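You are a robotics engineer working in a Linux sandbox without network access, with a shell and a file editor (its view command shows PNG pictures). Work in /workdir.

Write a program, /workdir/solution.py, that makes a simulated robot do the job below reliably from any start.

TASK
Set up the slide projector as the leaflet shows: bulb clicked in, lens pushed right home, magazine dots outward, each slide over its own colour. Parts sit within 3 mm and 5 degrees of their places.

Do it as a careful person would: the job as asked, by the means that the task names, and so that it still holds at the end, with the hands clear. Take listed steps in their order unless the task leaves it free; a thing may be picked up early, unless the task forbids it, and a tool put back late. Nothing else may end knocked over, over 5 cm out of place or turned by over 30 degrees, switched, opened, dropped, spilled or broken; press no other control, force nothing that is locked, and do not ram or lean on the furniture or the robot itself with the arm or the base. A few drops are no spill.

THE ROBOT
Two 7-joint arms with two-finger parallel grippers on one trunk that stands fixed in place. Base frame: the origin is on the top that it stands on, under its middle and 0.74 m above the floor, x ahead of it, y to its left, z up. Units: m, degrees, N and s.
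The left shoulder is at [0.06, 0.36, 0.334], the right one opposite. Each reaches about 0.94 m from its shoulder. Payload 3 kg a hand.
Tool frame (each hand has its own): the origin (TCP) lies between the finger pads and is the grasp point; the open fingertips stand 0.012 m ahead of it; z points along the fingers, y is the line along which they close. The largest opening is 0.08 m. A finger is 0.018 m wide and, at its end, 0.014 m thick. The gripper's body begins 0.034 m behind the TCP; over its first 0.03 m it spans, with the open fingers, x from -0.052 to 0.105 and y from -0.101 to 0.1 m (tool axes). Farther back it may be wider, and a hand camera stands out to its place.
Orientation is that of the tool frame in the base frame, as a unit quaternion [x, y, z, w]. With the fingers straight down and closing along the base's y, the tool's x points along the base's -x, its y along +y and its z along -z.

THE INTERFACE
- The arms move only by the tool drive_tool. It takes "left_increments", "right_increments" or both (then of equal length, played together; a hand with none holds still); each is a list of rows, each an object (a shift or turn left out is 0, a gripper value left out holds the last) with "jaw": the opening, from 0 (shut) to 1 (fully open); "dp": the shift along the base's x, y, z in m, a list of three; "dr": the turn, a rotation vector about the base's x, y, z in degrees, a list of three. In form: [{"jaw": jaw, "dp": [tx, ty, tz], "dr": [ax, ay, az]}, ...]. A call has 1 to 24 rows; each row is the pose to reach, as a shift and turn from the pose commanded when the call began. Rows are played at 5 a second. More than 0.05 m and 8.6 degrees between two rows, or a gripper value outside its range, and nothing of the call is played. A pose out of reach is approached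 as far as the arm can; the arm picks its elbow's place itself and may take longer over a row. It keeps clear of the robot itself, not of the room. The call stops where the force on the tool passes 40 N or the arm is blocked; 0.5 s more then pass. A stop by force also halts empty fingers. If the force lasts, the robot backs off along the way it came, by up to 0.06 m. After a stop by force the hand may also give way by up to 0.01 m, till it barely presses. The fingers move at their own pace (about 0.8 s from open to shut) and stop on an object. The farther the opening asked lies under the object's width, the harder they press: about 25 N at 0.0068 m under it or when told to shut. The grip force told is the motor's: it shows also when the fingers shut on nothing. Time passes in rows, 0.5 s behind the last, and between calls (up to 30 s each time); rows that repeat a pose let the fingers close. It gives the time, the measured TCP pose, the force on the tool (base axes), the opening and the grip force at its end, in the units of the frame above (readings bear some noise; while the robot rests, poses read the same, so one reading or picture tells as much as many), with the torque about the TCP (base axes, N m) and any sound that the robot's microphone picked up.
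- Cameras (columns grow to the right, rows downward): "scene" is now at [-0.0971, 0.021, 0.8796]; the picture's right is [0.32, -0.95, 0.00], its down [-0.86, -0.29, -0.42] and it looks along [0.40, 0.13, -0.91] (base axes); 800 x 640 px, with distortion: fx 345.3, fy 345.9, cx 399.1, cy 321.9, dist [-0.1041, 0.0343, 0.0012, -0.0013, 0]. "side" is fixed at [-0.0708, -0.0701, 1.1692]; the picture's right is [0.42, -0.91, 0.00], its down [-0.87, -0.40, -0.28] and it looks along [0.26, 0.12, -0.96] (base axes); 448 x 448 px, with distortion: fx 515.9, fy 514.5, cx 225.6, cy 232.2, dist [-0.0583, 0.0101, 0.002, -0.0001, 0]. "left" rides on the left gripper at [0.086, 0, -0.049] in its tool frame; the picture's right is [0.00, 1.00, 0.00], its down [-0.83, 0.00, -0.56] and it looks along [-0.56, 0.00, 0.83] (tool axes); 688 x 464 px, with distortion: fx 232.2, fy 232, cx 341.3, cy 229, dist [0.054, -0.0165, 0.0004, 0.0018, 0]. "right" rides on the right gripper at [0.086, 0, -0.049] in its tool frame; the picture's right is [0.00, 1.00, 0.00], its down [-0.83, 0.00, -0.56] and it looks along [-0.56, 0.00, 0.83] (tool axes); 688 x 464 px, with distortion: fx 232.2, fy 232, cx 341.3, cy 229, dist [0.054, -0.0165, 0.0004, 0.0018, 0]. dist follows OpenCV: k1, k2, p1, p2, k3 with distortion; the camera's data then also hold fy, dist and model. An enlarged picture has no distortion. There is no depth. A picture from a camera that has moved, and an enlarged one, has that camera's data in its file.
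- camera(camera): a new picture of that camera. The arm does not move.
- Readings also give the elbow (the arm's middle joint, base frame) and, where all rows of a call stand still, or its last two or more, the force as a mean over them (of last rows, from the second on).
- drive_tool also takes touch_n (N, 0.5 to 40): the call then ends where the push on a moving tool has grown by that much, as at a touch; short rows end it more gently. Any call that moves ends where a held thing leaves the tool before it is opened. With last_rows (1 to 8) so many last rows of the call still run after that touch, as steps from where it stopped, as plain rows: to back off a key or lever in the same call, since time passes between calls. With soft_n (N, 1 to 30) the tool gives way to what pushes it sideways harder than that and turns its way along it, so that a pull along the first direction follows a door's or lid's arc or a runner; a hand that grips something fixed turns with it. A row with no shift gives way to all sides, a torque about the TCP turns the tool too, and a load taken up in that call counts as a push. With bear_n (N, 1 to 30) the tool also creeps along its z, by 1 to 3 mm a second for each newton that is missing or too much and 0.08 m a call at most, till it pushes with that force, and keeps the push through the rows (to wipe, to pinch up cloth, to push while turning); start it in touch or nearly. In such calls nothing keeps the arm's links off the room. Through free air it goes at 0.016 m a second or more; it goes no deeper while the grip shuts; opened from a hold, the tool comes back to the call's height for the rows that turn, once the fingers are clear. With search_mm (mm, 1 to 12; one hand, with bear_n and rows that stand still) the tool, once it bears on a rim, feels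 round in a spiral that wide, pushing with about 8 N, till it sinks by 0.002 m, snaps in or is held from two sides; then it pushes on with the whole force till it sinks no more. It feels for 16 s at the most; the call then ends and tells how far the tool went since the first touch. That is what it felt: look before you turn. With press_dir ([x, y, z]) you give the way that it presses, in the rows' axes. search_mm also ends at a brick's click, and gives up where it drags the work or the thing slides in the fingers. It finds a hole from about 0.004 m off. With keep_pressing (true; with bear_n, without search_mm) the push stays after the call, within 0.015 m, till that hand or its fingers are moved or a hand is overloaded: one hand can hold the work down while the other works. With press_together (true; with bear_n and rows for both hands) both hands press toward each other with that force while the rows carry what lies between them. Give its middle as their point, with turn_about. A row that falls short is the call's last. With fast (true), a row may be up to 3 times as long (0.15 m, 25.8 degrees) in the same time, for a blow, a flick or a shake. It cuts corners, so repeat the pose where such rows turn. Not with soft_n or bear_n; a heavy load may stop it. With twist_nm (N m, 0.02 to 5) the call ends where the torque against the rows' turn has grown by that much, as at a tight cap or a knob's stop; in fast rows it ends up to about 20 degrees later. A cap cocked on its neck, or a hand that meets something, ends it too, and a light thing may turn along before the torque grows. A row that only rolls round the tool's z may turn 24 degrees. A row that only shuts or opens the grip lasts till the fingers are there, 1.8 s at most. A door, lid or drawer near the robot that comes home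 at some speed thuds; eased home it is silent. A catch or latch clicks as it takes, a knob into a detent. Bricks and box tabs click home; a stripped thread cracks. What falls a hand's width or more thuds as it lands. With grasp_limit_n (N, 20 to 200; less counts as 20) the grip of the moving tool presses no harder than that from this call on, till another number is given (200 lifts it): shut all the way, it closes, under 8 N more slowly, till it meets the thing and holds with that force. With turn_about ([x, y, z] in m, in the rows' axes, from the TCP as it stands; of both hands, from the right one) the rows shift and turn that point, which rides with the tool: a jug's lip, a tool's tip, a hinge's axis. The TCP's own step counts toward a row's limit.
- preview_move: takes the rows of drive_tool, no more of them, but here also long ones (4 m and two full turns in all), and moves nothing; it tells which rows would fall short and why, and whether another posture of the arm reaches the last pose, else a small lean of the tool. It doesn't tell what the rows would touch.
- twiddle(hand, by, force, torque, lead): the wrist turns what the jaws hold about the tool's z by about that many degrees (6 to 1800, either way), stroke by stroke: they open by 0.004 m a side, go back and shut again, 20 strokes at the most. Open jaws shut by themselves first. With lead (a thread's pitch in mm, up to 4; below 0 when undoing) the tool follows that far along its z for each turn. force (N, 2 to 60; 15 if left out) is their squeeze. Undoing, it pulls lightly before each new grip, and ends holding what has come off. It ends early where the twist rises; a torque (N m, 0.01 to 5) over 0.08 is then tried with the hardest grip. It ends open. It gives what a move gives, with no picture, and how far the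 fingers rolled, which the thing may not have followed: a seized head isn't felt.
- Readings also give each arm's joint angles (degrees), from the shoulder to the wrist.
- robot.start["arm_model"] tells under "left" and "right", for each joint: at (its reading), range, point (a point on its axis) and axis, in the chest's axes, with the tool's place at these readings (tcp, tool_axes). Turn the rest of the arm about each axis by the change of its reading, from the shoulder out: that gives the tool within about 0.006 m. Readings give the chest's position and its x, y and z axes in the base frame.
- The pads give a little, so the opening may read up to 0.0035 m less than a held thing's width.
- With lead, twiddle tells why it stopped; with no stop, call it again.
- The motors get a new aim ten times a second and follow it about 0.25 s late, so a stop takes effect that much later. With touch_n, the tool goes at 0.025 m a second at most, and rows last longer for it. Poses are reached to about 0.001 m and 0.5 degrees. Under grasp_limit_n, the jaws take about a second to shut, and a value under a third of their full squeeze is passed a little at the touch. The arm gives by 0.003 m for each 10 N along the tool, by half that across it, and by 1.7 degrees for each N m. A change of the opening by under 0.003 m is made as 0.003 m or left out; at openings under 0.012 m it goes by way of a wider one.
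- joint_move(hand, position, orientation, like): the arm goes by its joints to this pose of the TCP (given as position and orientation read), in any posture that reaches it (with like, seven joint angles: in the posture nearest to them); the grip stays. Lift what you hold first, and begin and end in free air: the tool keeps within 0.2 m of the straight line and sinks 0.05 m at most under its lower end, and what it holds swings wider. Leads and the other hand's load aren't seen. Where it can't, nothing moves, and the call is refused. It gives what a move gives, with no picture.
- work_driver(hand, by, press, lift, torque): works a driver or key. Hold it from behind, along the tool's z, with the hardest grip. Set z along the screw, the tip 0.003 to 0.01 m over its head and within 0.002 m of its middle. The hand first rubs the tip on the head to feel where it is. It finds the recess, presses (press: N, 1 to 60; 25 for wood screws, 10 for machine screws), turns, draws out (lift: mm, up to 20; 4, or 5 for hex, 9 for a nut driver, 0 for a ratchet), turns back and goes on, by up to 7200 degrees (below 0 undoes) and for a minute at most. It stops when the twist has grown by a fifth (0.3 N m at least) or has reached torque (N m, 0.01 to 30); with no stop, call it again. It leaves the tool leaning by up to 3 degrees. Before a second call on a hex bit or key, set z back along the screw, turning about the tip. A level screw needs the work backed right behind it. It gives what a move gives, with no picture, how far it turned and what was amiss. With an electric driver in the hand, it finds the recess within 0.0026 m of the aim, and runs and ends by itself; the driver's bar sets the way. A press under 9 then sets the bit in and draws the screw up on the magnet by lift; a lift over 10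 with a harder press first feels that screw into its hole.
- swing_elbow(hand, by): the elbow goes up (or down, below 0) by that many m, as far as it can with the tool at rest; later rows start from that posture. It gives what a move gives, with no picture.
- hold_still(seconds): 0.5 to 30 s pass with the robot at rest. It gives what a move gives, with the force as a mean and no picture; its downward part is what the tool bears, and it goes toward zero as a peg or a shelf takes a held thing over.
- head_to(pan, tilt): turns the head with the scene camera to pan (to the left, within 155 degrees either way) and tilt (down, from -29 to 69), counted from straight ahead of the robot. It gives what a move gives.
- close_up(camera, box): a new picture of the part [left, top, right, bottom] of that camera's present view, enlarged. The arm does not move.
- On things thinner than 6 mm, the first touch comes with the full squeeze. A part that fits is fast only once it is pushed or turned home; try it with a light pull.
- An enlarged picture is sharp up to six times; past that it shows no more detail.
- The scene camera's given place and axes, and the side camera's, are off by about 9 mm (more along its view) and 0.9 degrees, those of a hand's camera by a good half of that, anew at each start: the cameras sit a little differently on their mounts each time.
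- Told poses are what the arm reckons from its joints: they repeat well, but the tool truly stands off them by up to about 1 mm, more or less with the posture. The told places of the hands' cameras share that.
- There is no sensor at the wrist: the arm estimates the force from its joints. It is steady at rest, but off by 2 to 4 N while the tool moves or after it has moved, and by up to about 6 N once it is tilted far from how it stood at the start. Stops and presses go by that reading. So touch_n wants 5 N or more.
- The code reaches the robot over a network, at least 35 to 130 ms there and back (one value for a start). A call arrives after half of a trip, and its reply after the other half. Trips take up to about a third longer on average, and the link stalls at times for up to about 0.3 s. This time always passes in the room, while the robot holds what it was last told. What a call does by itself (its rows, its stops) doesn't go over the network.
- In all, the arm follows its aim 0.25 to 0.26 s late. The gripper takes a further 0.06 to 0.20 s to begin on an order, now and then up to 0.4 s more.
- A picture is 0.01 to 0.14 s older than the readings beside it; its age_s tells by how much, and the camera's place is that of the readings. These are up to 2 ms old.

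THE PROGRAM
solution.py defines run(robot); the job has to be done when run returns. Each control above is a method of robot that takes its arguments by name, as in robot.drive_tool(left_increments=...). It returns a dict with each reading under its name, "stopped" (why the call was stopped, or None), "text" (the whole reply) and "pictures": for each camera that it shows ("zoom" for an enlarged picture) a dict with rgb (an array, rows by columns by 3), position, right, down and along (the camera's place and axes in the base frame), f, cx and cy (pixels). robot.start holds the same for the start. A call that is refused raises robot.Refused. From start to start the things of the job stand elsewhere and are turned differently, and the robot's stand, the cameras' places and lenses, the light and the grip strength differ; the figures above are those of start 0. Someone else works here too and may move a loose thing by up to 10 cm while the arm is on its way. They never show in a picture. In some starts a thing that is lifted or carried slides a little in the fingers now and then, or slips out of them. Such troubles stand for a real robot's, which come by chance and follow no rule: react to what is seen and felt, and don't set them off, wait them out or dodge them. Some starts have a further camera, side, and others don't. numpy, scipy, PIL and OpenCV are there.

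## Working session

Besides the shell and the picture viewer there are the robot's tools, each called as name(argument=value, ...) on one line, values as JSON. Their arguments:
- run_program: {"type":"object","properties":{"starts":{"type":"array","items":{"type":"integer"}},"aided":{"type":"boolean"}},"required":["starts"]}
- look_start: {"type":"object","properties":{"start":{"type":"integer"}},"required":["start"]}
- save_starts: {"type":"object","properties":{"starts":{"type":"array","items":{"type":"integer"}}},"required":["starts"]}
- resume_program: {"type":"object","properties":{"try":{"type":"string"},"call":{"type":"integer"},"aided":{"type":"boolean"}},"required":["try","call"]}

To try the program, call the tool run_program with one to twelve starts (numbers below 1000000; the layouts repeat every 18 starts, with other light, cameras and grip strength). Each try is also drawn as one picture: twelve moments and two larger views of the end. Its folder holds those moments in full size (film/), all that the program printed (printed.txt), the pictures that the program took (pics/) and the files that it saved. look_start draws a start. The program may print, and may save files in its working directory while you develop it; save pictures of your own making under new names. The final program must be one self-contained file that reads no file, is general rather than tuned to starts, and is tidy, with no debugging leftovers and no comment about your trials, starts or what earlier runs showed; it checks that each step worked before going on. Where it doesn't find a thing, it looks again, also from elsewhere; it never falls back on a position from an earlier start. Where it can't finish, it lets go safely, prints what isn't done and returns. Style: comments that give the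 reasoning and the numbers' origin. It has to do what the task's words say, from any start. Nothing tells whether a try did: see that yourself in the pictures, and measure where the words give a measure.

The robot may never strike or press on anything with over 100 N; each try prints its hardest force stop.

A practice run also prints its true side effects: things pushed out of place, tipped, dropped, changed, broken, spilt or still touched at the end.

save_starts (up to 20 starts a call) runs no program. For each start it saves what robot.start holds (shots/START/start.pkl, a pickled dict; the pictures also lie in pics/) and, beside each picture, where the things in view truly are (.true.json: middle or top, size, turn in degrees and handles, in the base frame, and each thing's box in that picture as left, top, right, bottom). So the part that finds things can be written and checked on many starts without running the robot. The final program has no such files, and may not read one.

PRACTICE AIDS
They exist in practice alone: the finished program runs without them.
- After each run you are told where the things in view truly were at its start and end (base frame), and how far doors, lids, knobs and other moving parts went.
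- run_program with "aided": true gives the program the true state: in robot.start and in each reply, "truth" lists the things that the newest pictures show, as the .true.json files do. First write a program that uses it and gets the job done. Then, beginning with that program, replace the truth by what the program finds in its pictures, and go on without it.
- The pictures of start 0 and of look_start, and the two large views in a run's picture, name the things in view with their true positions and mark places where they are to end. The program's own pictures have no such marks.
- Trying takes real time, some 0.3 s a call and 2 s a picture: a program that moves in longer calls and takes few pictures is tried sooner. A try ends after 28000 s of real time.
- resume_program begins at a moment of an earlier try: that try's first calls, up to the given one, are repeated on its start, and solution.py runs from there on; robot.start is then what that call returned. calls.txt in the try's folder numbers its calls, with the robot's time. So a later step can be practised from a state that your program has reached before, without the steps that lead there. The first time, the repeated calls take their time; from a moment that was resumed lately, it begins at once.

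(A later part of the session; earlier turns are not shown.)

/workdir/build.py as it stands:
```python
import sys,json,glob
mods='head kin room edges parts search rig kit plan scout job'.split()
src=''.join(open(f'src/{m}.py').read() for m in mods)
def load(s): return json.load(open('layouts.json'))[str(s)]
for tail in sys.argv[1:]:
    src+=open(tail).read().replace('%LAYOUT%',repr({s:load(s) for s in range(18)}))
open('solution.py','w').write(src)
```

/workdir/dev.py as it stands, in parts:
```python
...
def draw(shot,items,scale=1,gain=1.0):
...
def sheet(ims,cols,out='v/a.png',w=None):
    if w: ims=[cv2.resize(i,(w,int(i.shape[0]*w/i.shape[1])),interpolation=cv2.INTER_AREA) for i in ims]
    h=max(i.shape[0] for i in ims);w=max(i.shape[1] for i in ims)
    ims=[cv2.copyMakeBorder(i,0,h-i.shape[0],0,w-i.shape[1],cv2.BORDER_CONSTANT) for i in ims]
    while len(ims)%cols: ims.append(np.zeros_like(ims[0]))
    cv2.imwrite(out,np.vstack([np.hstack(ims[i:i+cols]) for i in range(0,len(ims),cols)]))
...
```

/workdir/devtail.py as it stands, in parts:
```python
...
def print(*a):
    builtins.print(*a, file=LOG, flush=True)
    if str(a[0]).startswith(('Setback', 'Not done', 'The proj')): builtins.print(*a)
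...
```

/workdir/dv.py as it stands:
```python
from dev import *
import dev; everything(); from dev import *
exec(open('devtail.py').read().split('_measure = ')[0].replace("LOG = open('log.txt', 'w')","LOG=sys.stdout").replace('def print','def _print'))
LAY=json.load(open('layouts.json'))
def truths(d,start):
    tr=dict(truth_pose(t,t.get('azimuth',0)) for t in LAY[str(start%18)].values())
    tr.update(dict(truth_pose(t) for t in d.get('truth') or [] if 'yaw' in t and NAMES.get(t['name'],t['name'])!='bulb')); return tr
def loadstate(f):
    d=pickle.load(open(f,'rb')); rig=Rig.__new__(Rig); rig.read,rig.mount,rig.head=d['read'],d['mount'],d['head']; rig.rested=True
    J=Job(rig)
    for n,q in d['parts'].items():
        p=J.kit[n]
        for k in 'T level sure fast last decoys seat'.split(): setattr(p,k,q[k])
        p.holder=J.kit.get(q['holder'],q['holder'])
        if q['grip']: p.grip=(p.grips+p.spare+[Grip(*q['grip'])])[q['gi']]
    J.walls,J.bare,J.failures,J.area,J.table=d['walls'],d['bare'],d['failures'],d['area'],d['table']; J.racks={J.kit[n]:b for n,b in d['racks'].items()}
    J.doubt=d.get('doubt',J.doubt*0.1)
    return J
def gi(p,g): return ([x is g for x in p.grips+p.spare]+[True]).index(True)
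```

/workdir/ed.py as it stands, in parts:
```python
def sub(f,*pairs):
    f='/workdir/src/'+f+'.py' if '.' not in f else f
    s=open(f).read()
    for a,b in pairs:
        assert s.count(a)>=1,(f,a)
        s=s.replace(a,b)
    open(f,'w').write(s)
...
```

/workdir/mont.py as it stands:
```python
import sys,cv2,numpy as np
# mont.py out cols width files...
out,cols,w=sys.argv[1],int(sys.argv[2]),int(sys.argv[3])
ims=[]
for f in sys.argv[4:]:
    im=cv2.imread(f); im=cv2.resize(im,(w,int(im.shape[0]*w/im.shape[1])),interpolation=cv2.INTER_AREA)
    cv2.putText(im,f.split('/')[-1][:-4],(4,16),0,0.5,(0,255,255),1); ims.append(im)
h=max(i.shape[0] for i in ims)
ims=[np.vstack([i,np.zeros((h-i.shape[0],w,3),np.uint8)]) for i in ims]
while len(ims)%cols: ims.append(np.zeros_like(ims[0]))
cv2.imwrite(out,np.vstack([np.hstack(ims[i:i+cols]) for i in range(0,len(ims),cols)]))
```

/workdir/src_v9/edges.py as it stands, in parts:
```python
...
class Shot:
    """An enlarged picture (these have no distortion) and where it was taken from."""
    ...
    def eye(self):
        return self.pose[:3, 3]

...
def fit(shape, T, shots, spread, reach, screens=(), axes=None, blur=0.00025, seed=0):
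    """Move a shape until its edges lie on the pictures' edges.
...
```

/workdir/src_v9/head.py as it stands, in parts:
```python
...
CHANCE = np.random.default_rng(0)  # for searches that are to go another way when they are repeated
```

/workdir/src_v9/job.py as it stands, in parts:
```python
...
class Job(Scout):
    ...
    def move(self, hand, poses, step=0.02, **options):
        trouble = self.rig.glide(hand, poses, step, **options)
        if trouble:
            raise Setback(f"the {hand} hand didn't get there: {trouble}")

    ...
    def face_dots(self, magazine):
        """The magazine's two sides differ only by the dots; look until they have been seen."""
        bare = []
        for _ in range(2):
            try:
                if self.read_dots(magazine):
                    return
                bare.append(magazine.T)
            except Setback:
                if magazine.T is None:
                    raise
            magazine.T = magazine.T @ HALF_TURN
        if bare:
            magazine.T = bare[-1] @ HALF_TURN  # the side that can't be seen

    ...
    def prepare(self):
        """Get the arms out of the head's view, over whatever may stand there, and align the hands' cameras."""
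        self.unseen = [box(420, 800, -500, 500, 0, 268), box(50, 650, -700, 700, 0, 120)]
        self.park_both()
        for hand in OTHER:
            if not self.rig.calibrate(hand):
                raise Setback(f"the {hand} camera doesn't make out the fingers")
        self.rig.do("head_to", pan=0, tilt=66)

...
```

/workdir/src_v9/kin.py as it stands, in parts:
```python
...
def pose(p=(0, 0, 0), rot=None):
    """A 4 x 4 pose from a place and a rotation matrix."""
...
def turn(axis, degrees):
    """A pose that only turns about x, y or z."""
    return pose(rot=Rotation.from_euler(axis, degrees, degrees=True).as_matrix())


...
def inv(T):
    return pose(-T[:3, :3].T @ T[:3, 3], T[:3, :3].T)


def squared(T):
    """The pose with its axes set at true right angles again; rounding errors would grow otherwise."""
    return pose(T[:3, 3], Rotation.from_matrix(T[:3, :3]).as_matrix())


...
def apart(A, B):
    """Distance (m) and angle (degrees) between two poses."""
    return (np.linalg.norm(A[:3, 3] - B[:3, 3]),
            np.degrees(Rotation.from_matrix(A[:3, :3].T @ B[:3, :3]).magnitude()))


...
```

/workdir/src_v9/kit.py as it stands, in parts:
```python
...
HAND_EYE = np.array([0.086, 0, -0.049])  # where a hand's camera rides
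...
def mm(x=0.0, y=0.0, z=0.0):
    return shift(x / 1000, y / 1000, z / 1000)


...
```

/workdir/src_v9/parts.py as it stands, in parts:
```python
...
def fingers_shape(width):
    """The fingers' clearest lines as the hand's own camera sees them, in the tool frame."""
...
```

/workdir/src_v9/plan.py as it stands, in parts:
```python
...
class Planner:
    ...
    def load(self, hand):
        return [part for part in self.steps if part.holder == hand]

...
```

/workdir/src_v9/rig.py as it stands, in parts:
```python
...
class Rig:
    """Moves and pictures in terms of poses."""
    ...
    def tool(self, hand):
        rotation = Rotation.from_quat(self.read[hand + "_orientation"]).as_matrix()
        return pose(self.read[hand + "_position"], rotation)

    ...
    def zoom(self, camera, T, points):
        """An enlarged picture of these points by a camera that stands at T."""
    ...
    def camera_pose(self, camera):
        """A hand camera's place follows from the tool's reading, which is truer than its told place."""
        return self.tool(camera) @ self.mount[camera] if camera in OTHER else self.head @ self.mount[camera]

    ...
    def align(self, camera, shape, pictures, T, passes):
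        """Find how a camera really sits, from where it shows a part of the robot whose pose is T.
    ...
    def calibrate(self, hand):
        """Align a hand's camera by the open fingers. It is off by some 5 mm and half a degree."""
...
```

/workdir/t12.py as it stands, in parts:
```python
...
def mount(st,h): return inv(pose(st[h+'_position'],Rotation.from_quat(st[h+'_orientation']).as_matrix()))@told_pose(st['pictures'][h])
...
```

```bash
cd /workdir && cat src/rig.py && ls runs/084_start905 runs/084_start905/pics | head -50 && head -40 runs/084_start905/calls.txt | cut -c1-200
```

```text
# ---------------------------------------------------------------- the robot's controls
TOUCH = 8  # N; twice the error of the force reading, and half of what shoves the projector along the table


class Setback(Exception):
    """A step didn't work; the job looks at things anew and goes on from what it finds."""


class Hitch(Setback):
    """A setback that has left the things on the table as they were."""


class Rig:
    """Moves and pictures in terms of poses."""

    def __init__(self, robot):
        self.robot, self.read = robot, dict(robot.start)
        self.lens = robot.start["pictures"]
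        self.mount = {hand: inv(self.tool(hand)) @ told_pose(self.lens[hand]) for hand in OTHER}
        self.head, self.mount["scene"] = told_pose(self.lens["scene"]), np.eye(4)
        self.balance = {camera: white_balance(self.lens[camera]) for camera in self.mount}
        self.rested, self.head_aligned = True, False
        self.sounds = []

    def do(self, control, **arguments):
        try:
            reply = getattr(self.robot, control)(**arguments)
        except self.robot.Refused as refusal:
            raise Setback(f"{control} was refused: {refusal}")
        self.read.update(reply)
        self.sounds += re.findall(r"\w+", str(reply.get("heard", "")))
        self.rested = control == "hold_still" or (control == "close_up" and self.rested)
        return reply

    def tool(self, hand):
        rotation = Rotation.from_quat(self.read[hand + "_orientation"]).as_matrix()
        return pose(self.read[hand + "_position"], rotation)

    def angles(self, hand):
        return np.array(self.read[hand + "_joint angles"], float)

    def width(self, hand):
        return self.read[hand + "_width"]

    def rest(self):
        """Let the arms settle, so that readings and pictures belong together."""
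        if not self.rested:
            self.do("hold_still", seconds=0.6)

    def jaws(self, hand, width):
        self.do("drive_tool", **{hand + "_increments": [{"jaw": float(np.clip(width / 0.08, 0, 1))}] * 2})

    @staticmethod
    def rows(start, poses):
        return [{"dp": (T[:3, 3] - start[:3, 3]).tolist(),
                 "dr": Rotation.from_matrix(T[:3, :3] @ start[:3, :3].T).as_rotvec(degrees=True).tolist()} for T in poses]

    def can_reach(self, hand, poses):
        """Whether the arm's own control would take the tool through these poses."""
        reply = self.robot.preview_move(**{hand + "_increments": self.rows(self.tool(hand), poses)})
        return not reply.get(hand + " hand would fall short")

    def glide(self, hand, goals, step=0.02, **options):
        """Move the tool straight through these poses, `step` m a row. Gives why it didn't get there, or None."""
        way = [self.tool(hand)]
        for goal in goals:
            start = way[-1]
            distance, angle = apart(start, goal)
            n = max(1, int(np.ceil(max(distance / step, angle / 4))))
            way += [between(start, goal, (i + 1) / n) for i in range(n)]
        for first in range(0, len(way) - 1, 24):
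            reply = self.do("drive_tool", **{hand + "_increments": self.rows(way[first], way[first + 1:first + 25])}, **options)
            trouble = reply["stopped"] or next((reply[key] for key in reply if "out of reach" in key), None)
            if trouble:
                return trouble
        return None

    def bend(self, hand, angles):
        T = tool_pose(hand, angles)
        return self.do("joint_move", hand=hand, position=T[:3, 3].tolist(), like=angles.tolist(),
                       orientation=Rotation.from_matrix(T[:3, :3]).as_quat().tolist())["stopped"]

    def swing(self, hand, goal):
        """Go to a posture by the joints, in steps short enough to leave the arm no other way."""
        start = self.angles(hand)
        n = max(1, int(np.ceil(np.abs(goal - start).max() / 60)))
        for i in range(n):
            line = start + (goal - start) * np.linspace(i, i + 1, 13)[:, None] / n
            try:
                trouble = self.bend(hand, line[-1])
            except Setback:
                # Close to the robot itself, rows still go where a move by the joints is refused.
                trouble = self.glide(hand, link_frames(hand, line[1:])[:, 7])
            if trouble and ("force" in trouble or "blocked" in trouble):
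                self.bend(hand, line[0])  # it mustn't stay leaning on what it met
            if trouble:
                raise Setback(f"the {hand} arm didn't get there: {trouble}")

    def zoom(self, camera, T, points):
        """An enlarged picture of these points by a camera that stands at T."""
        lens = self.lens[camera]
        local = apply(inv(T), points)
        local[:, 2] = np.maximum(local[:, 2], 0.3 * np.linalg.norm(local, axis=1))
        size = np.array(np.shape(lens["rgb"])[1::-1])
        pixels = np.clip(local[:, :2] / local[:, 2:] * lens["f"] + [lens["cx"], lens["cy"]], 0, size)
        # Past six times there is no more detail.
        half = size / 2 * np.clip((np.ptp(pixels, axis=0) / size).max() * 1.06, 1 / 6, 1)
        middle = np.clip((pixels.min(0) + pixels.max(0)) / 2, half, size - half)
        limits = np.round([*(middle - half), *(middle + half)]).astype(int).tolist()
        return self.do("close_up", camera=camera, box=limits)["pictures"]["zoom"]

    def camera_pose(self, camera):
        """A hand camera's place follows from the tool's reading, which is truer than its told place."""
        return self.tool(camera) @ self.mount[camera] if camera in OTHER else self.head @ self.mount[camera]

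    def framed(self, camera, picture):
        """The picture with its camera's place, and with the parts of the robot that may be in the way."""
        shot = Shot(picture, self.camera_pose(camera), self.balance[camera])
        for hand in OTHER:
            boxes = hand_boxes(self.width(hand))[len(HAND_BOXES) if hand == camera else 0:]
            shot.boxes += [(T, half + 0.001) for T, half in placed(self.tool(hand), boxes)]
            balls = np.column_stack([arm_balls(link_frames(hand, self.angles(hand)))[0], BALLS[:, 3]])
            shot.balls = np.vstack([shot.balls, balls[BALL_LINK < (4 if hand == camera else 7)]])
        shot.balls = np.vstack([shot.balls, FRAME_BALLS[FRAME_BALLS[:, 2] < 0.7]])
        return shot

    def shot(self, camera, points):
        """An enlarged picture of these points."""
        self.rest()
        return self.framed(camera, self.zoom(camera, self.camera_pose(camera), points))

    def align(self, camera, shape, pictures, T, passes):
        """Find how a camera really sits, from where it shows a part of the robot whose pose is T.

        Each pass has a spread, a reach and a blur. The error is largest along the view, so the fit starts anew
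        from farther and nearer until it finds over half of the edges; a false fit finds a third at most.
        """
        told = inv(T) @ self.camera_pose(camera)
        shots = [Shot(picture, told) for picture in pictures]
        rng = np.random.default_rng(0)
        for attempt in range(30):
            seems = told @ pose(rng.normal(size=3) * passes[0][0][:3] * (attempt > 0)) @ inv(told)
            for spread, reach, blur in passes:
                seems, found, _ = fit(shape, seems, shots, spread, reach, axes=seems @ told, blur=blur)
            if found > 0.55:
                self.mount[camera] = self.mount[camera] @ inv(told) @ inv(seems) @ told
                return True
        return False

    def calibrate(self, hand):
        """Align a hand's camera by the open fingers. It is off by some 5 mm and half a degree."""
        self.rest()
        tool, w = self.tool(hand), self.width(hand) * 500
        fingers = [corners(placed(tool, [box(-10, 10, side * (w - 6), side * (w + 30), -24, 18)])) for side in (1, -1)]
        pictures = [self.zoom(hand, self.camera_pose(hand), finger) for finger in fingers]
        return self.align(hand, fingers_shape(w / 500), pictures, tool,
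                          [([0.004, 0.004, 0.008, 0.4, 0.4, 0.4], 0.009, 0.00025), ([0.002] * 3 + [0.3] * 3, 0.0008, 0.0001)])

    def overview(self):
        """The table from the head, at about a pixel for a millimetre, pieced together from four enlarged pictures."""
        self.rest()
        f, size = 900, np.array([1600, 1000])
        whole = np.zeros((size[1], size[0], 3), np.uint8)
        for side in itertools.product((-1, 1), repeat=2):
            rays = np.array([[0, 0, 1], [*(size * side / 2 / f), 1]]) - np.append(side, 0) * [[0.02], [0]]
            picture = self.zoom("scene", np.eye(4), rays)
            k = f / picture["f"]
            warp = np.array([[k, 0, size[0] / 2 - k * picture["cx"]], [0, k, size[1] / 2 - k * picture["cy"]]])
            cv2.warpAffine(np.asarray(picture["rgb"]), warp, tuple(size), whole, borderMode=cv2.BORDER_TRANSPARENT)
        self.head = told_pose(picture)
        picture = {"rgb": whole, "f": f, "cx": size[0] / 2, "cy": size[1] / 2}
        if not self.head_aligned:
            # The head's camera is off by some 9 mm and 0.9 degrees; the arms' feet put that right.
            self.head_aligned = self.align("scene", feet_shape(), [picture], np.eye(4), [
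                ([0.008, 0.008, 0.009] + [0.55] * 3, 0.025, 0.0007), ([0.003] * 3 + [0.3] * 3, 0.006, 0.0007)])
        return self.framed("scene", picture)
runs/084_start905:
calls.txt
film
film.png
pics
printed.txt
solution.py

runs/084_start905/pics:
000_left.json
000_left.png
000_right.json
000_right.png
000_scene.json
000_scene.png
000_side.json
000_side.png
010_zoom.json
010_zoom.png
011_zoom.json
011_zoom.png
012_zoom.json
012_zoom.png
013_zoom.json
013_zoom.png
014_zoom.json
014_zoom.png
016_zoom.json
016_zoom.png
017_zoom.json
017_zoom.png
018_zoom.json
018_zoom.png
019_zoom.json
019_zoom.png
020_zoom.json
020_zoom.png
021_zoom.json
021_zoom.png
023_zoom.json
023_zoom.png
024_zoom.json
024_zoom.png
025_zoom.json
025_zoom.png
026_zoom.json
026_zoom.png
027_zoom.json
027_zoom.png
028_zoom.json
1 0.7 s preview_move
2 2.7 s drive_tool
3 5.1 s joint_move
4 6.8 s joint_move
5 8.4 s joint_move
6 10.2 s joint_move
7 11.4 s hold_still
8 11.4 s close_up
9 11.5 s close_up
10 13.6 s close_up
11 13.7 s close_up
12 15.9 s close_up
13 15.9 s close_up
14 18.2 s close_up
15 18.2 s close_up
16 20.4 s close_up
17 20.5 s close_up
18 22.7 s close_up
19 22.8 s close_up
20 24.4 s close_up
21 24.5 s close_up
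22 26.3 s close_up
23 26.4 s close_up
24 28.5 s close_up
25 28.6 s close_up
26 30.7 s close_up
27 30.8 s close_up
28 32.9 s close_up
29 33.0 s close_up
30 35.0 s close_up
31 35.1 s close_up
```

```bash
cd /workdir && P=runs/084_start905/pics; python3 mont.py v/a.png 3 600 $P/000_left.png $P/010_zoom.png $P/011_zoom.png $P/000_right.png $P/000_scene.png runs/084_start904/pics/000_left.png; cat $P/000_left.json $P/010_zoom.json $P/011_zoom.json | tr -d ' \n' | cut -c1-1500
```

```text
{"position":[0.4541,0.0308,0.3128],"right":[-0.0006,1.0,0.0015],"down":[0.8265,-0.0003,0.5629],"along":[0.5629,0.0016,-0.8265],"f":232.2,"cx":341.3,"cy":229.0,"fy":232.0,"dist":[0.054,-0.0165,0.0004,0.0018,0],"model":"radial","age_s":0.03}{"position":[0.2893,0.7098,0.3666],"right":[0.2473,0.9658,-0.0793],"down":[0.7461,-0.1376,0.6515],"along":[0.6182,-0.2202,-0.7546],"f":724.2,"cx":-142.1,"cy":-151.8,"age_s":0.026}{"position":[0.2893,0.7098,0.3666],"right":[0.2473,0.9658,-0.0793],"down":[0.7461,-0.1376,0.6515],"along":[0.6181,-0.2202,-0.7546],"f":729.5,"cx":838.7,"cy":-157.1,"age_s":0.029}
```

View /workdir/v/a.png

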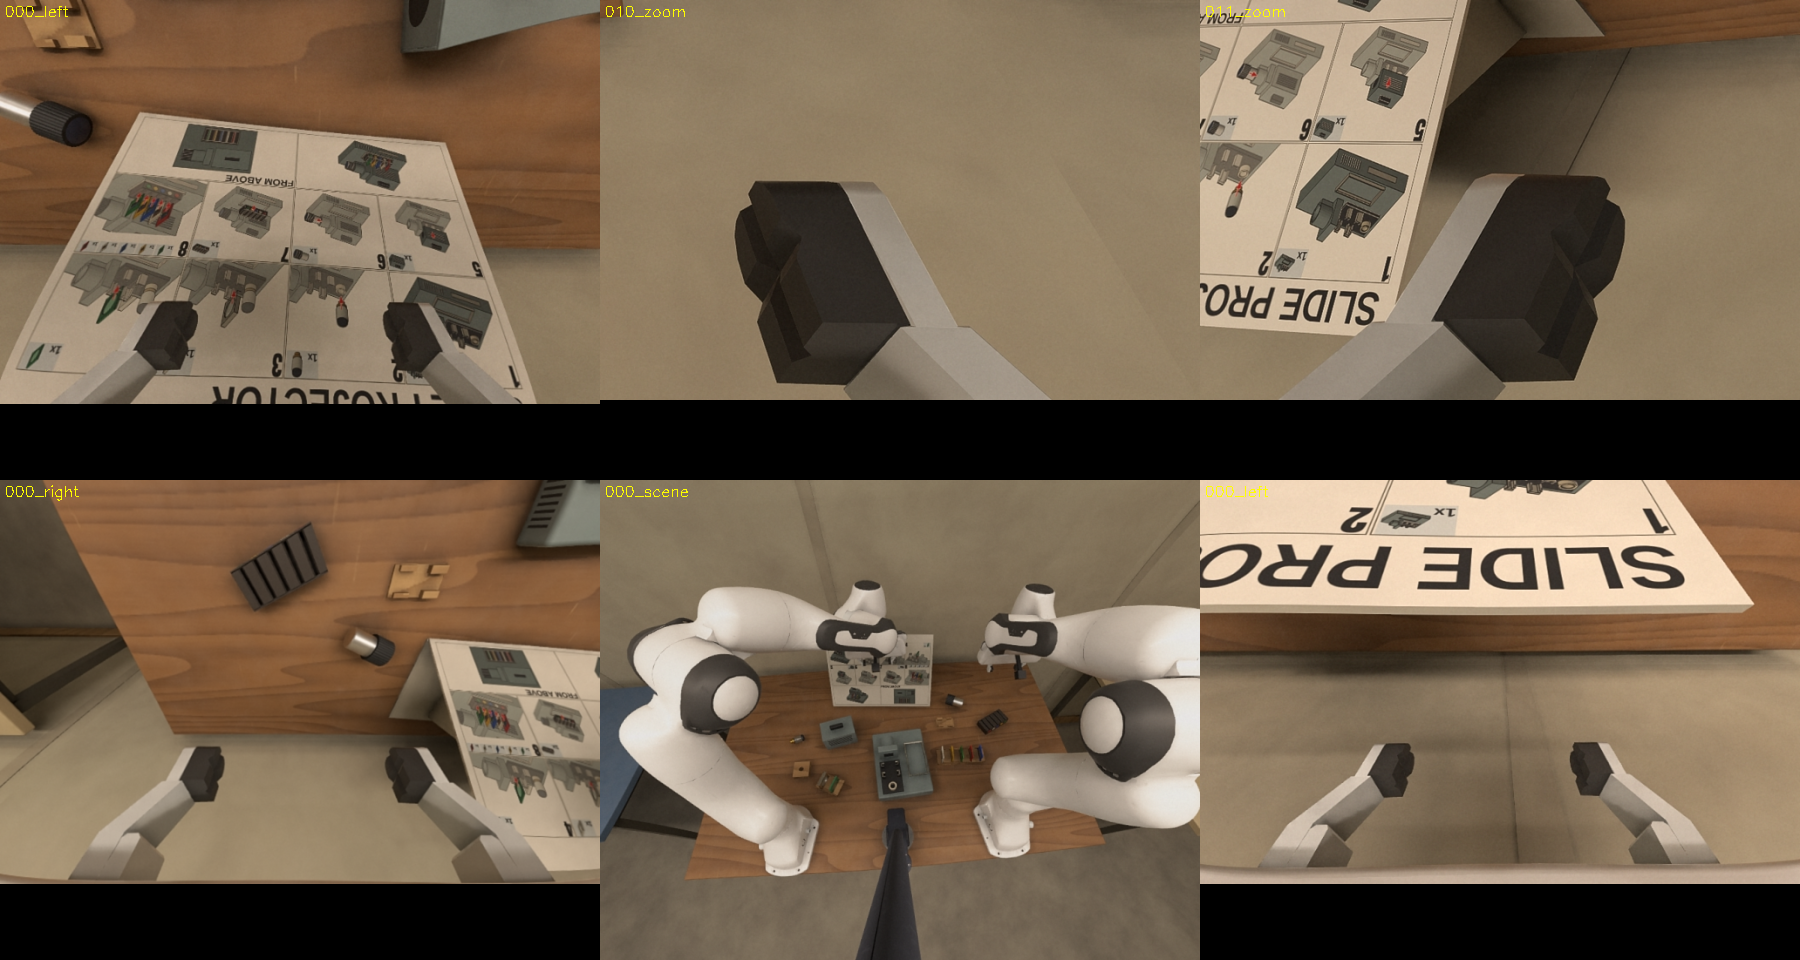

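```bash
cd /workdir && grep -n "CHANCE" src/*.py | head; cat > t108.py <<'E'
from dv import *
P='runs/084_start905/pics/'
def pic(n):
    j=json.load(open(P+n+'.json')); j['rgb']=cv2.imread(P+n+'.png')[...,::-1].copy(); return j
M=squared(pose(HAND_EYE,np.array([[0,1,0],[-0.83,0,-0.56],[-0.56,0,0.83]]).T))
pics=[pic('010_zoom'),pic('011_zoom')]; shots=[Shot(p,M) for p in pics]; shape=fingers_shape(0.0799)
passes=[([0.004, 0.004, 0.008, 0.4, 0.4, 0.4], 0.009, 0.00025), ([0.002] * 3 + [0.3] * 3, 0.0008, 0.0001)]
res=[]
for dz in range(-30,1,3):
  for dy in (-6,0,6):
    seems=M@mm(0,dy,dz)@inv(M)
    for spread,reach,blur in passes: seems,found,sh=fit(shape,seems,shots,spread,reach,axes=seems@M,blur=blur)
    D=inv(M)@inv(seems)@M; res.append((found,seems)); print(dz,dy,'found %.2f share %.2f'%(found,sh),(D[:3,3]*1000).round(1),Rotation.from_matrix(D[:3,:3]).as_rotvec(degrees=True).round(1))
f,T=max(res,key=lambda r:r[0]); sheet([draw(s,[(shape,T)]) for s in shots],2,w=800)
E
OMP_NUM_THREADS=1 python3 t108.py; python3 - <<'E'
import pickle,numpy as np
m=pickle.load(open('/workdir/mounts.pkl','rb')); print(type(m), len(m)); print(list(m.items())[:2] if isinstance(m,dict) else m[:2])
E
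```

```text
src/head.py:21:CHANCE = np.random.default_rng(0)  # for searches that are to go another way when they are repeated
src/plan.py:179:                errors = CHANCE.uniform(-1, 1, (60, 6)) * most
src/plan.py:259:                for cost, tool, move in sorted(ways, key=lambda way: way[0] + CHANCE.uniform(0, 3))[:80]]
src/plan.py:284:        for tried, place in enumerate(CHANCE.permutation(self.bare)[:400]):
src/plan.py:287:            T = shift(*place) @ turn("z", CHANCE.uniform(0, 360)) @ restings[0]
src/room.py:238:                centre = start + CHANCE.random() * (goal - start)
src/room.py:239:                aim = centre + CHANCE.random() * (EASY - centre) + CHANCE.normal(size=7) * (15 + attempt * 0.1)
src/room.py:242:                new = nodes[i] + (aim - nodes[i]) * min(1, CHANCE.uniform(15, 60) / np.abs(aim - nodes[i]).max())
src/scout.py:156:            cost = 15 * hidden(points, eye, screens).mean() + 3 * (1 - side @ normal) + CHANCE.uniform(0, min(self.misses / 2, 2))
-30 -6 found 0.16 share 0.37 [ 3.3 10.2 28.6] [-0.1  0.1 -0.1]
-30 0 found 0.30 share 0.25 [ 5.9 -2.4 23.9] [ 0.   0.  -0.2]
-30 6 found 0.25 share 0.09 [ 2.5 -9.5 35.3] [ 0.1 -0.  -0.2]
-27 -6 found 0.16 share 0.36 [ 2.9 10.6 28.7] [-0.1  0.  -0.1]
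-27 0 found 0.29 share 0.27 [ 4.5 -3.5 21.7] [ 0.   0.1 -0.2]
-27 6 found 0.20 share 0.09 [ 0.8 -8.4 36.8] [ 0.1 -0.  -0.1]
-24 -6 found 0.15 share 0.36 [-0.5 10.  27.4] [-0. -0.  0.]
-24 0 found 0.43 share 0.35 [ 0.9 -6.3 15.2] [-0. -0.  0.]
-24 6 found 0.73 share 0.35 [ 3.3 -8.7 12.1] [-0.  -0.  -0.2]
-21 -6 found 0.17 share 0.45 [ 6.8  3.3 17.7] [ 0.   0.1 -0. ]
-21 0 found 0.43 share 0.35 [ 0.9 -6.3 15.1] [-0. -0.  0.]
-21 6 found 0.44 share 0.35 [ 0.8 -6.6 15.3] [-0.  -0.2 -0.2]
-18 -6 found 0.13 share 0.43 [-0.3 10.2 21.5] [-0. -0.  0.]
-18 0 found 0.72 share 0.35 [ 3.3 -8.6 12.1] [ 0.  -0.1 -0.1]
-18 6 found 0.72 share 0.35 [ 3.3 -8.7 12.1] [-0.  -0.  -0.2]
-15 -6 found 0.12 share 0.50 [2.5 7.8 6.6] [-0.1  0.1 -0. ]
-15 0 found 0.72 share 0.35 [ 3.3 -8.6 12.1] [ 0.  -0.1 -0.1]
-15 6 found 0.72 share 0.35 [ 3.3 -8.7 12.1] [-0.  -0.  -0.1]
-12 -6 found 0.13 share 0.50 [ 3.9  9.  11.3] [-0.1  0.1 -0. ]
-12 0 found 0.72 share 0.35 [ 3.3 -8.6 12.1] [ 0.  -0.1 -0.1]
-12 6 found 0.72 share 0.35 [ 3.3 -8.7 12.1] [-0.  -0.  -0.1]
-9 -6 found 0.13 share 0.50 [ 3.9  9.  11.3] [-0.   0.1 -0. ]
-9 0 found 0.45 share 0.35 [ 5.2 -6.4 15.1] [ 0.   0.  -0.4]
-9 6 found 0.72 share 0.35 [ 3.3 -8.7 12.1] [-0.  -0.  -0.1]
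-6 -6 found 0.10 share 0.50 [-2.8  4.  -7.4] [ 0.  -0.1  0. ]
-6 0 found 0.09 share 0.50 [ 3.3 -0.7 -0.8] [-0.   0.1  0. ]
-6 6 found 0.72 share 0.35 [ 3.3 -8.7 12.1] [-0.  -0.  -0.2]
-3 -6 found 0.11 share 0.50 [ -0.9   2.6 -12.5] [0.  0.  0.1]
-3 0 found 0.13 share 0.50 [-5.4  4.2  0.1] [-0.1 -0.1  0. ]
-3 6 found 0.72 share 0.35 [ 3.3 -8.7 12.1] [-0.  -0.  -0.1]
0 -6 found 0.14 share 0.50 [-5.   4.1 -0.9] [ 0.1 -0.1 -0. ]
0 0 found 0.11 share 0.50 [-0.1 -0.8 -9.8] [-0.  0.  0.]
0 6 found 0.23 share 0.37 [ -0.2 -12.    6.5] [ 0.1 -0.1 -0.1]
<class 'dict'> 4
[((1, 'right'), array([[ 0.99993461,  0.01112017,  0.00266828,  0.00133188],
       [-0.01112663,  0.99993518,  0.00241702, -0.00379973],
       [-0.00264123, -0.00244655,  0.99999352,  0.00761626],
       [ 0.        ,  0.        ,  0.        ,  1.        ]])), ((5, 'left'), array([[ 0.99998338, -0.00455447, -0.0035357 ,  0.00243693],
       [ 0.00456282,  0.99998681,  0.00235749,  0.00108047],
       [ 0.00352492, -0.00237358,  0.99999097, -0.00254936],
       [ 0.        ,  0.        ,  0.        ,  1.        ]]))]
```

View /workdir/v/a.png

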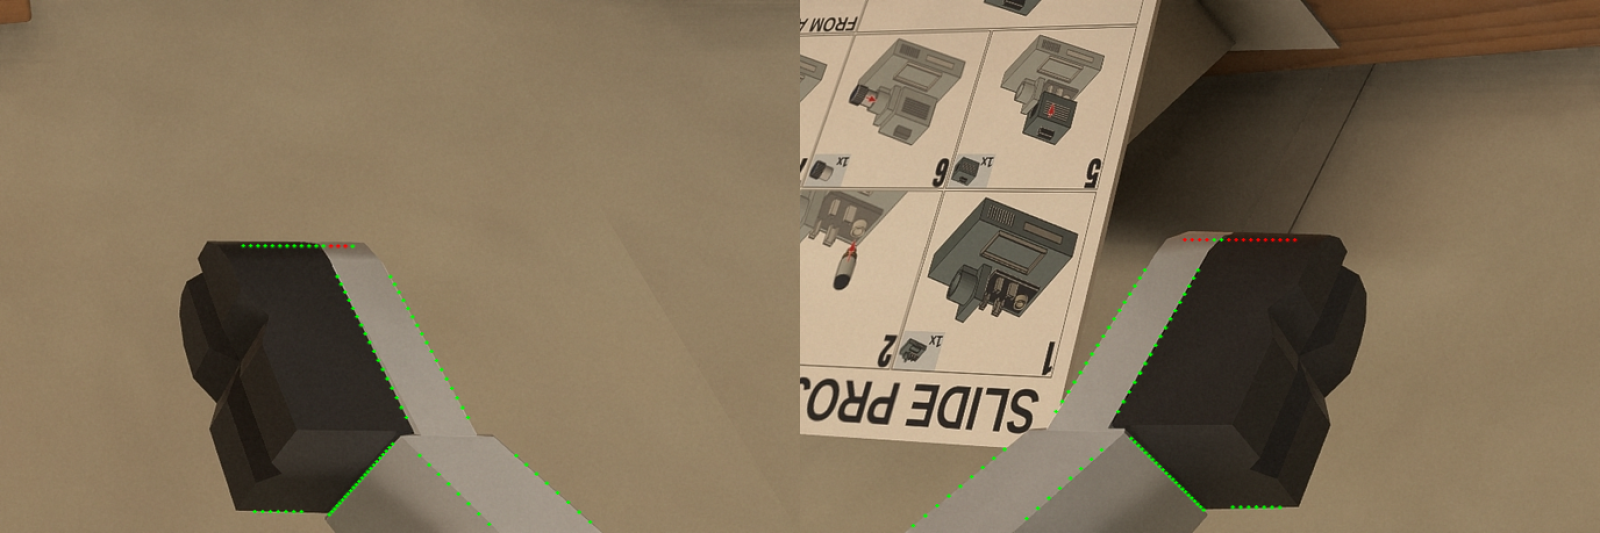

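```bash
cd /workdir && cat > t109.py <<'E'
from dv import *
M=squared(pose(HAND_EYE,np.array([[0,1,0],[-0.83,0,-0.56],[-0.56,0,0.83]]).T))
shape=fingers_shape(0.0799)
passes=[([0.004, 0.004, 0.008, 0.4, 0.4, 0.4], 0.009, 0.00025), ([0.002] * 3 + [0.3] * 3, 0.0008, 0.0001)]
runs=[r for r in sorted(glob.glob('runs/0[67]*_start*')+glob.glob('runs/084_*')) if os.path.isdir(r+'/pics')]
seen=set(); out=[]
for r in runs[int(sys.argv[1])::2]:
    z=sorted(glob.glob(r+'/pics/*_zoom.json'))[:4]
    if len(z)<4 or r.split('_')[1] in seen: continue
    seen.add(r.split('_')[1])
    for h in (0,1):
        pics=[]
        for f in z[2*h:2*h+2]:
            j=json.load(open(f)); j['rgb']=cv2.imread(f[:-4]+'png')[...,::-1].copy(); pics.append(j)
        if not all(600<p['f']<900 and p['cy']<0 for p in pics): continue
        shots=[Shot(p,M) for p in pics]; rng=np.random.default_rng(0); res=[]
        for a in range(16):
            seems=M@pose(rng.normal(size=3)*passes[0][0][:3]*(a>0))@inv(M)
            for spread,reach,blur in passes: seems,found,sh=fit(shape,seems,shots,spread,reach,axes=seems@M,blur=blur)
            res.append((found,sh,(inv(M)@inv(seems)@M)[:3,3]*1000))
        f,sh,D=max(res,key=lambda x:x[0]); ok=[x for x in res if x[0]>0.55]
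        far=[x[0] for x in res if np.linalg.norm(x[2]-D)>1.0]
        out.append((r,h,f,sh,D,len(ok),max(far,default=0),np.linalg.norm(ok[0][2]-D) if ok else -1))
pickle.dump(out,open(f'cache/cal{sys.argv[1]}.pkl','wb'))
E
export OMP_NUM_THREADS=1; (python3 t109.py 0 > o1.txt 2>&1 &) ; time python3 t109.py 1 > o2.txt 2>&1; sleep 15; cat o1.txt o2.txt; python3 - <<'E'
import pickle,numpy as np
np.set_printoptions(precision=2,suppress=True,linewidth=200)
o=pickle.load(open('cache/cal0.pkl','rb'))+pickle.load(open('cache/cal1.pkl','rb'))
print(len(o)); f=np.array([x[2] for x in o]); D=np.array([x[4] for x in o]); n=np.array([x[5] for x in o]); far=np.array([x[6] for x in o])
print('found',np.percentile(f,[0,2,10,50,100])); print('D mean/std',D.mean(0),D.std(0),'max',abs(D).max(0)); print('hits of 16',np.percentile(n,[0,2,10,50])); print('false max',np.sort(far)[-12:]); print('first-vs-best',np.sort([x[7] for x in o])[-8:])
for x in sorted(o,key=lambda x:x[5])[:8]: print(x[0],x[1],'%.2f %.2f'%x[2:4],x[4],x[5],'%.2f'%x[6])
E
```

```text
135
found [0.55 0.67 0.7  0.73 0.78]
D mean/std [0.32 0.03 0.11] [2.8  3.26 6.29] max [ 8.7   8.64 18.58]
hits of 16 [ 1.  1.  9. 13.]
false max [0.36 0.37 0.39 0.4  0.4  0.41 0.43 0.44 0.45 0.45 0.45 0.48]
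first-vs-best [0.28 0.28 0.29 0.29 0.29 0.3  0.3  0.31]
runs/078_start736 0 0.73 0.41 [ 0.44  1.04 18.58] 1 0.35
runs/084_start905 0 0.72 0.35 [ 3.2  -8.63 12.08] 1 0.21
runs/084_start905 1 0.73 0.35 [ 3.19 -8.64 12.08] 1 0.21
runs/060_start515 1 0.69 0.50 [ 1.15  6.72 -5.1 ] 1 0.45
runs/060_start514 0 0.70 0.43 [-2.53 -0.9  14.95] 3 0.23
runs/079_start731 1 0.55 0.50 [-1.09 -2.    2.17] 3 0.39
runs/077_start726 0 0.70 0.46 [-2.25 -2.19 10.11] 6 0.27
runs/073_start629 0 0.77 0.49 [ 5.63  3.23 11.34] 6 0.32
real	1m2.529s
user	1m1.083s
sys	0m0.211s
```

```bash
cd /workdir && python3 - <<'E'
from ed import *
sub('rig',('''        Each pass has a spread, a reach and a blur. The error is largest along the view, so the fit starts anew
        from farther and nearer until it finds over half of the edges; a false fit finds a third at most.
''','''        Each pass has a spread, a reach and a blur. The fit only takes from within about 8 mm, so it starts anew
        from ever farther off until it finds well over half of the edges; a false fit finds under half.
'''),('''        rng = np.random.default_rng(0)
        for attempt in range(30):
            seems = told @ pose(rng.normal(size=3) * passes[0][0][:3] * (attempt > 0)) @ inv(told)
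''','''        for width in (0, *np.linspace(1, 1.8, 60)):
            seems = told @ pose(CHANCE.normal(size=3) * passes[0][0][:3] * width) @ inv(told)
'''),('''        """Align a hand's camera by the open fingers. It is off by some 5 mm and half a degree."""
''','''        """Align a hand's camera by the open fingers. It is off by some 5 mm and half a degree, at times by 20 mm."""
'''),('''        pictures = [self.zoom(hand, self.camera_pose(hand), finger) for finger in fingers]
        return self.align(hand, fingers_shape(w / 500), pictures, tool,
                          [([0.004, 0.004, 0.008, 0.4, 0.4, 0.4], 0.009, 0.00025), ([0.002] * 3 + [0.3] * 3, 0.0008, 0.0001)])
''','''        for _ in range(2):
            before = self.camera_pose(hand)
            if not self.align(hand, fingers_shape(w / 500), [self.zoom(hand, before, finger) for finger in fingers], tool, [
                    ([0.004, 0.004, 0.008] + [0.4] * 3, 0.009, 0.00025), ([0.002] * 3 + [0.3] * 3, 0.0008, 0.0001)]):
                return False
            if apart(before, self.camera_pose(hand))[0] < 0.012:  # from farther off, the pictures cut off part of the fingers
                break
        return True
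'''))
sub('job',('''            if not self.rig.calibrate(hand):
''','''            if not self.rig.calibrate(hand):
                self.move(hand, [self.rig.tool(hand) @ turn("y", 10)])  # the next look then has another background
'''))
E
cat > t110.py <<'E'
from dv import *
M=squared(pose(HAND_EYE,np.array([[0,1,0],[-0.83,0,-0.56],[-0.56,0,0.83]]).T))
for r,h in (('runs/078_start736',0),('runs/084_start905',0),('runs/060_start515',1),('runs/060_start514',0),('runs/078_start731',0),('runs/078_start731',1)):
    pics=[]
    for f in sorted(glob.glob(r+'/pics/*_zoom.json'))[2*h:2*h+2]:
        j=json.load(open(f)); j['rgb']=cv2.imread(f[:-4]+'png')[...,::-1].copy(); pics.append(j)
    ok=0; t=time.time(); Ds=[]
    for k in range(12):
        rig=Rig.__new__(Rig); rig.mount={'left':M}; rig.tool=lambda h:np.eye(4)
        if rig.align('left',fingers_shape(0.0799),pics,np.eye(4),[([0.004, 0.004, 0.008] + [0.4] * 3, 0.009, 0.00025), ([0.002] * 3 + [0.3] * 3, 0.0008, 0.0001)]): ok+=1; Ds.append((inv(M)@rig.mount['left'])[:3,3]*1000)
    print(r,h,ok,'of 12','%.1fs each'%((time.time()-t)/12),np.mean(Ds,0),np.ptp(Ds,axis=0))
E
OMP_NUM_THREADS=1 python3 t110.py; grep -h "overview ->" runs/0[5-8]*/log.txt | sort | uniq -c; grep -n "PARK =" src/*.py; sed -n 1,23p src/head.py
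```

```text
runs/078_start736 0 12 of 12 0.3s each [ 0.618  1.044 18.567] [0.361 0.074 0.121]
runs/084_start905 0 12 of 12 0.4s each [ 3.315 -8.658 12.101] [0.355 0.088 0.056]
runs/060_start515 1 12 of 12 0.3s each [ 1.16   6.759 -5.12 ] [0.406 0.11  0.046]
runs/060_start514 0 12 of 12 0.2s each [-2.481 -0.89  14.942] [0.381 0.073 0.049]
runs/078_start731 0 12 of 12 0.1s each [-1.148 -2.326  1.905] [0. 0. 0.]
runs/078_start731 1 12 of 12 0.1s each [0.453 0.215 4.875] [0. 0. 0.]
    429    overview -> True
src/plan.py:6:PARK = np.array([20, -35, -62, 135, -25, 65, -40.0])  # out to the side, where the arm hides little of the table
"""Sets up the slide projector: bulb, condenser, heat filter, cover, lens, magazine, and then the five slides.

The head's camera finds the things by their colours, and a hand's camera then fits an edge model to each before
it is taken, while it is held, and once it is in. Hands, grips and postures are chosen by what they cost among
boxes that stand for the things; a part goes from hand to hand, or by way of the table, if no one grip will do.
Every contact is made under a force limit. When a step fails, the job looks at everything anew and goes on from
what it finds.

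Lengths are in m, angles in degrees and poses are 4 x 4 matrices; only the sizes of things are written in mm.
"""
import itertools
import re
from collections import namedtuple

import cv2
import numpy as np
from scipy import ndimage
from scipy.spatial import ConvexHull
from scipy.spatial.transform import Rotation

CHANCE = np.random.default_rng(0)  # for searches that are to go another way when they are repeated
```

```bash
cd /workdir && python3 build.py && python3 -m py_compile solution.py && awk 'length>130' solution.py | wc -l; rm -rf src_v10; cp -r src src_v10; cp solution.py cand_v10.py
```

```text
0
```

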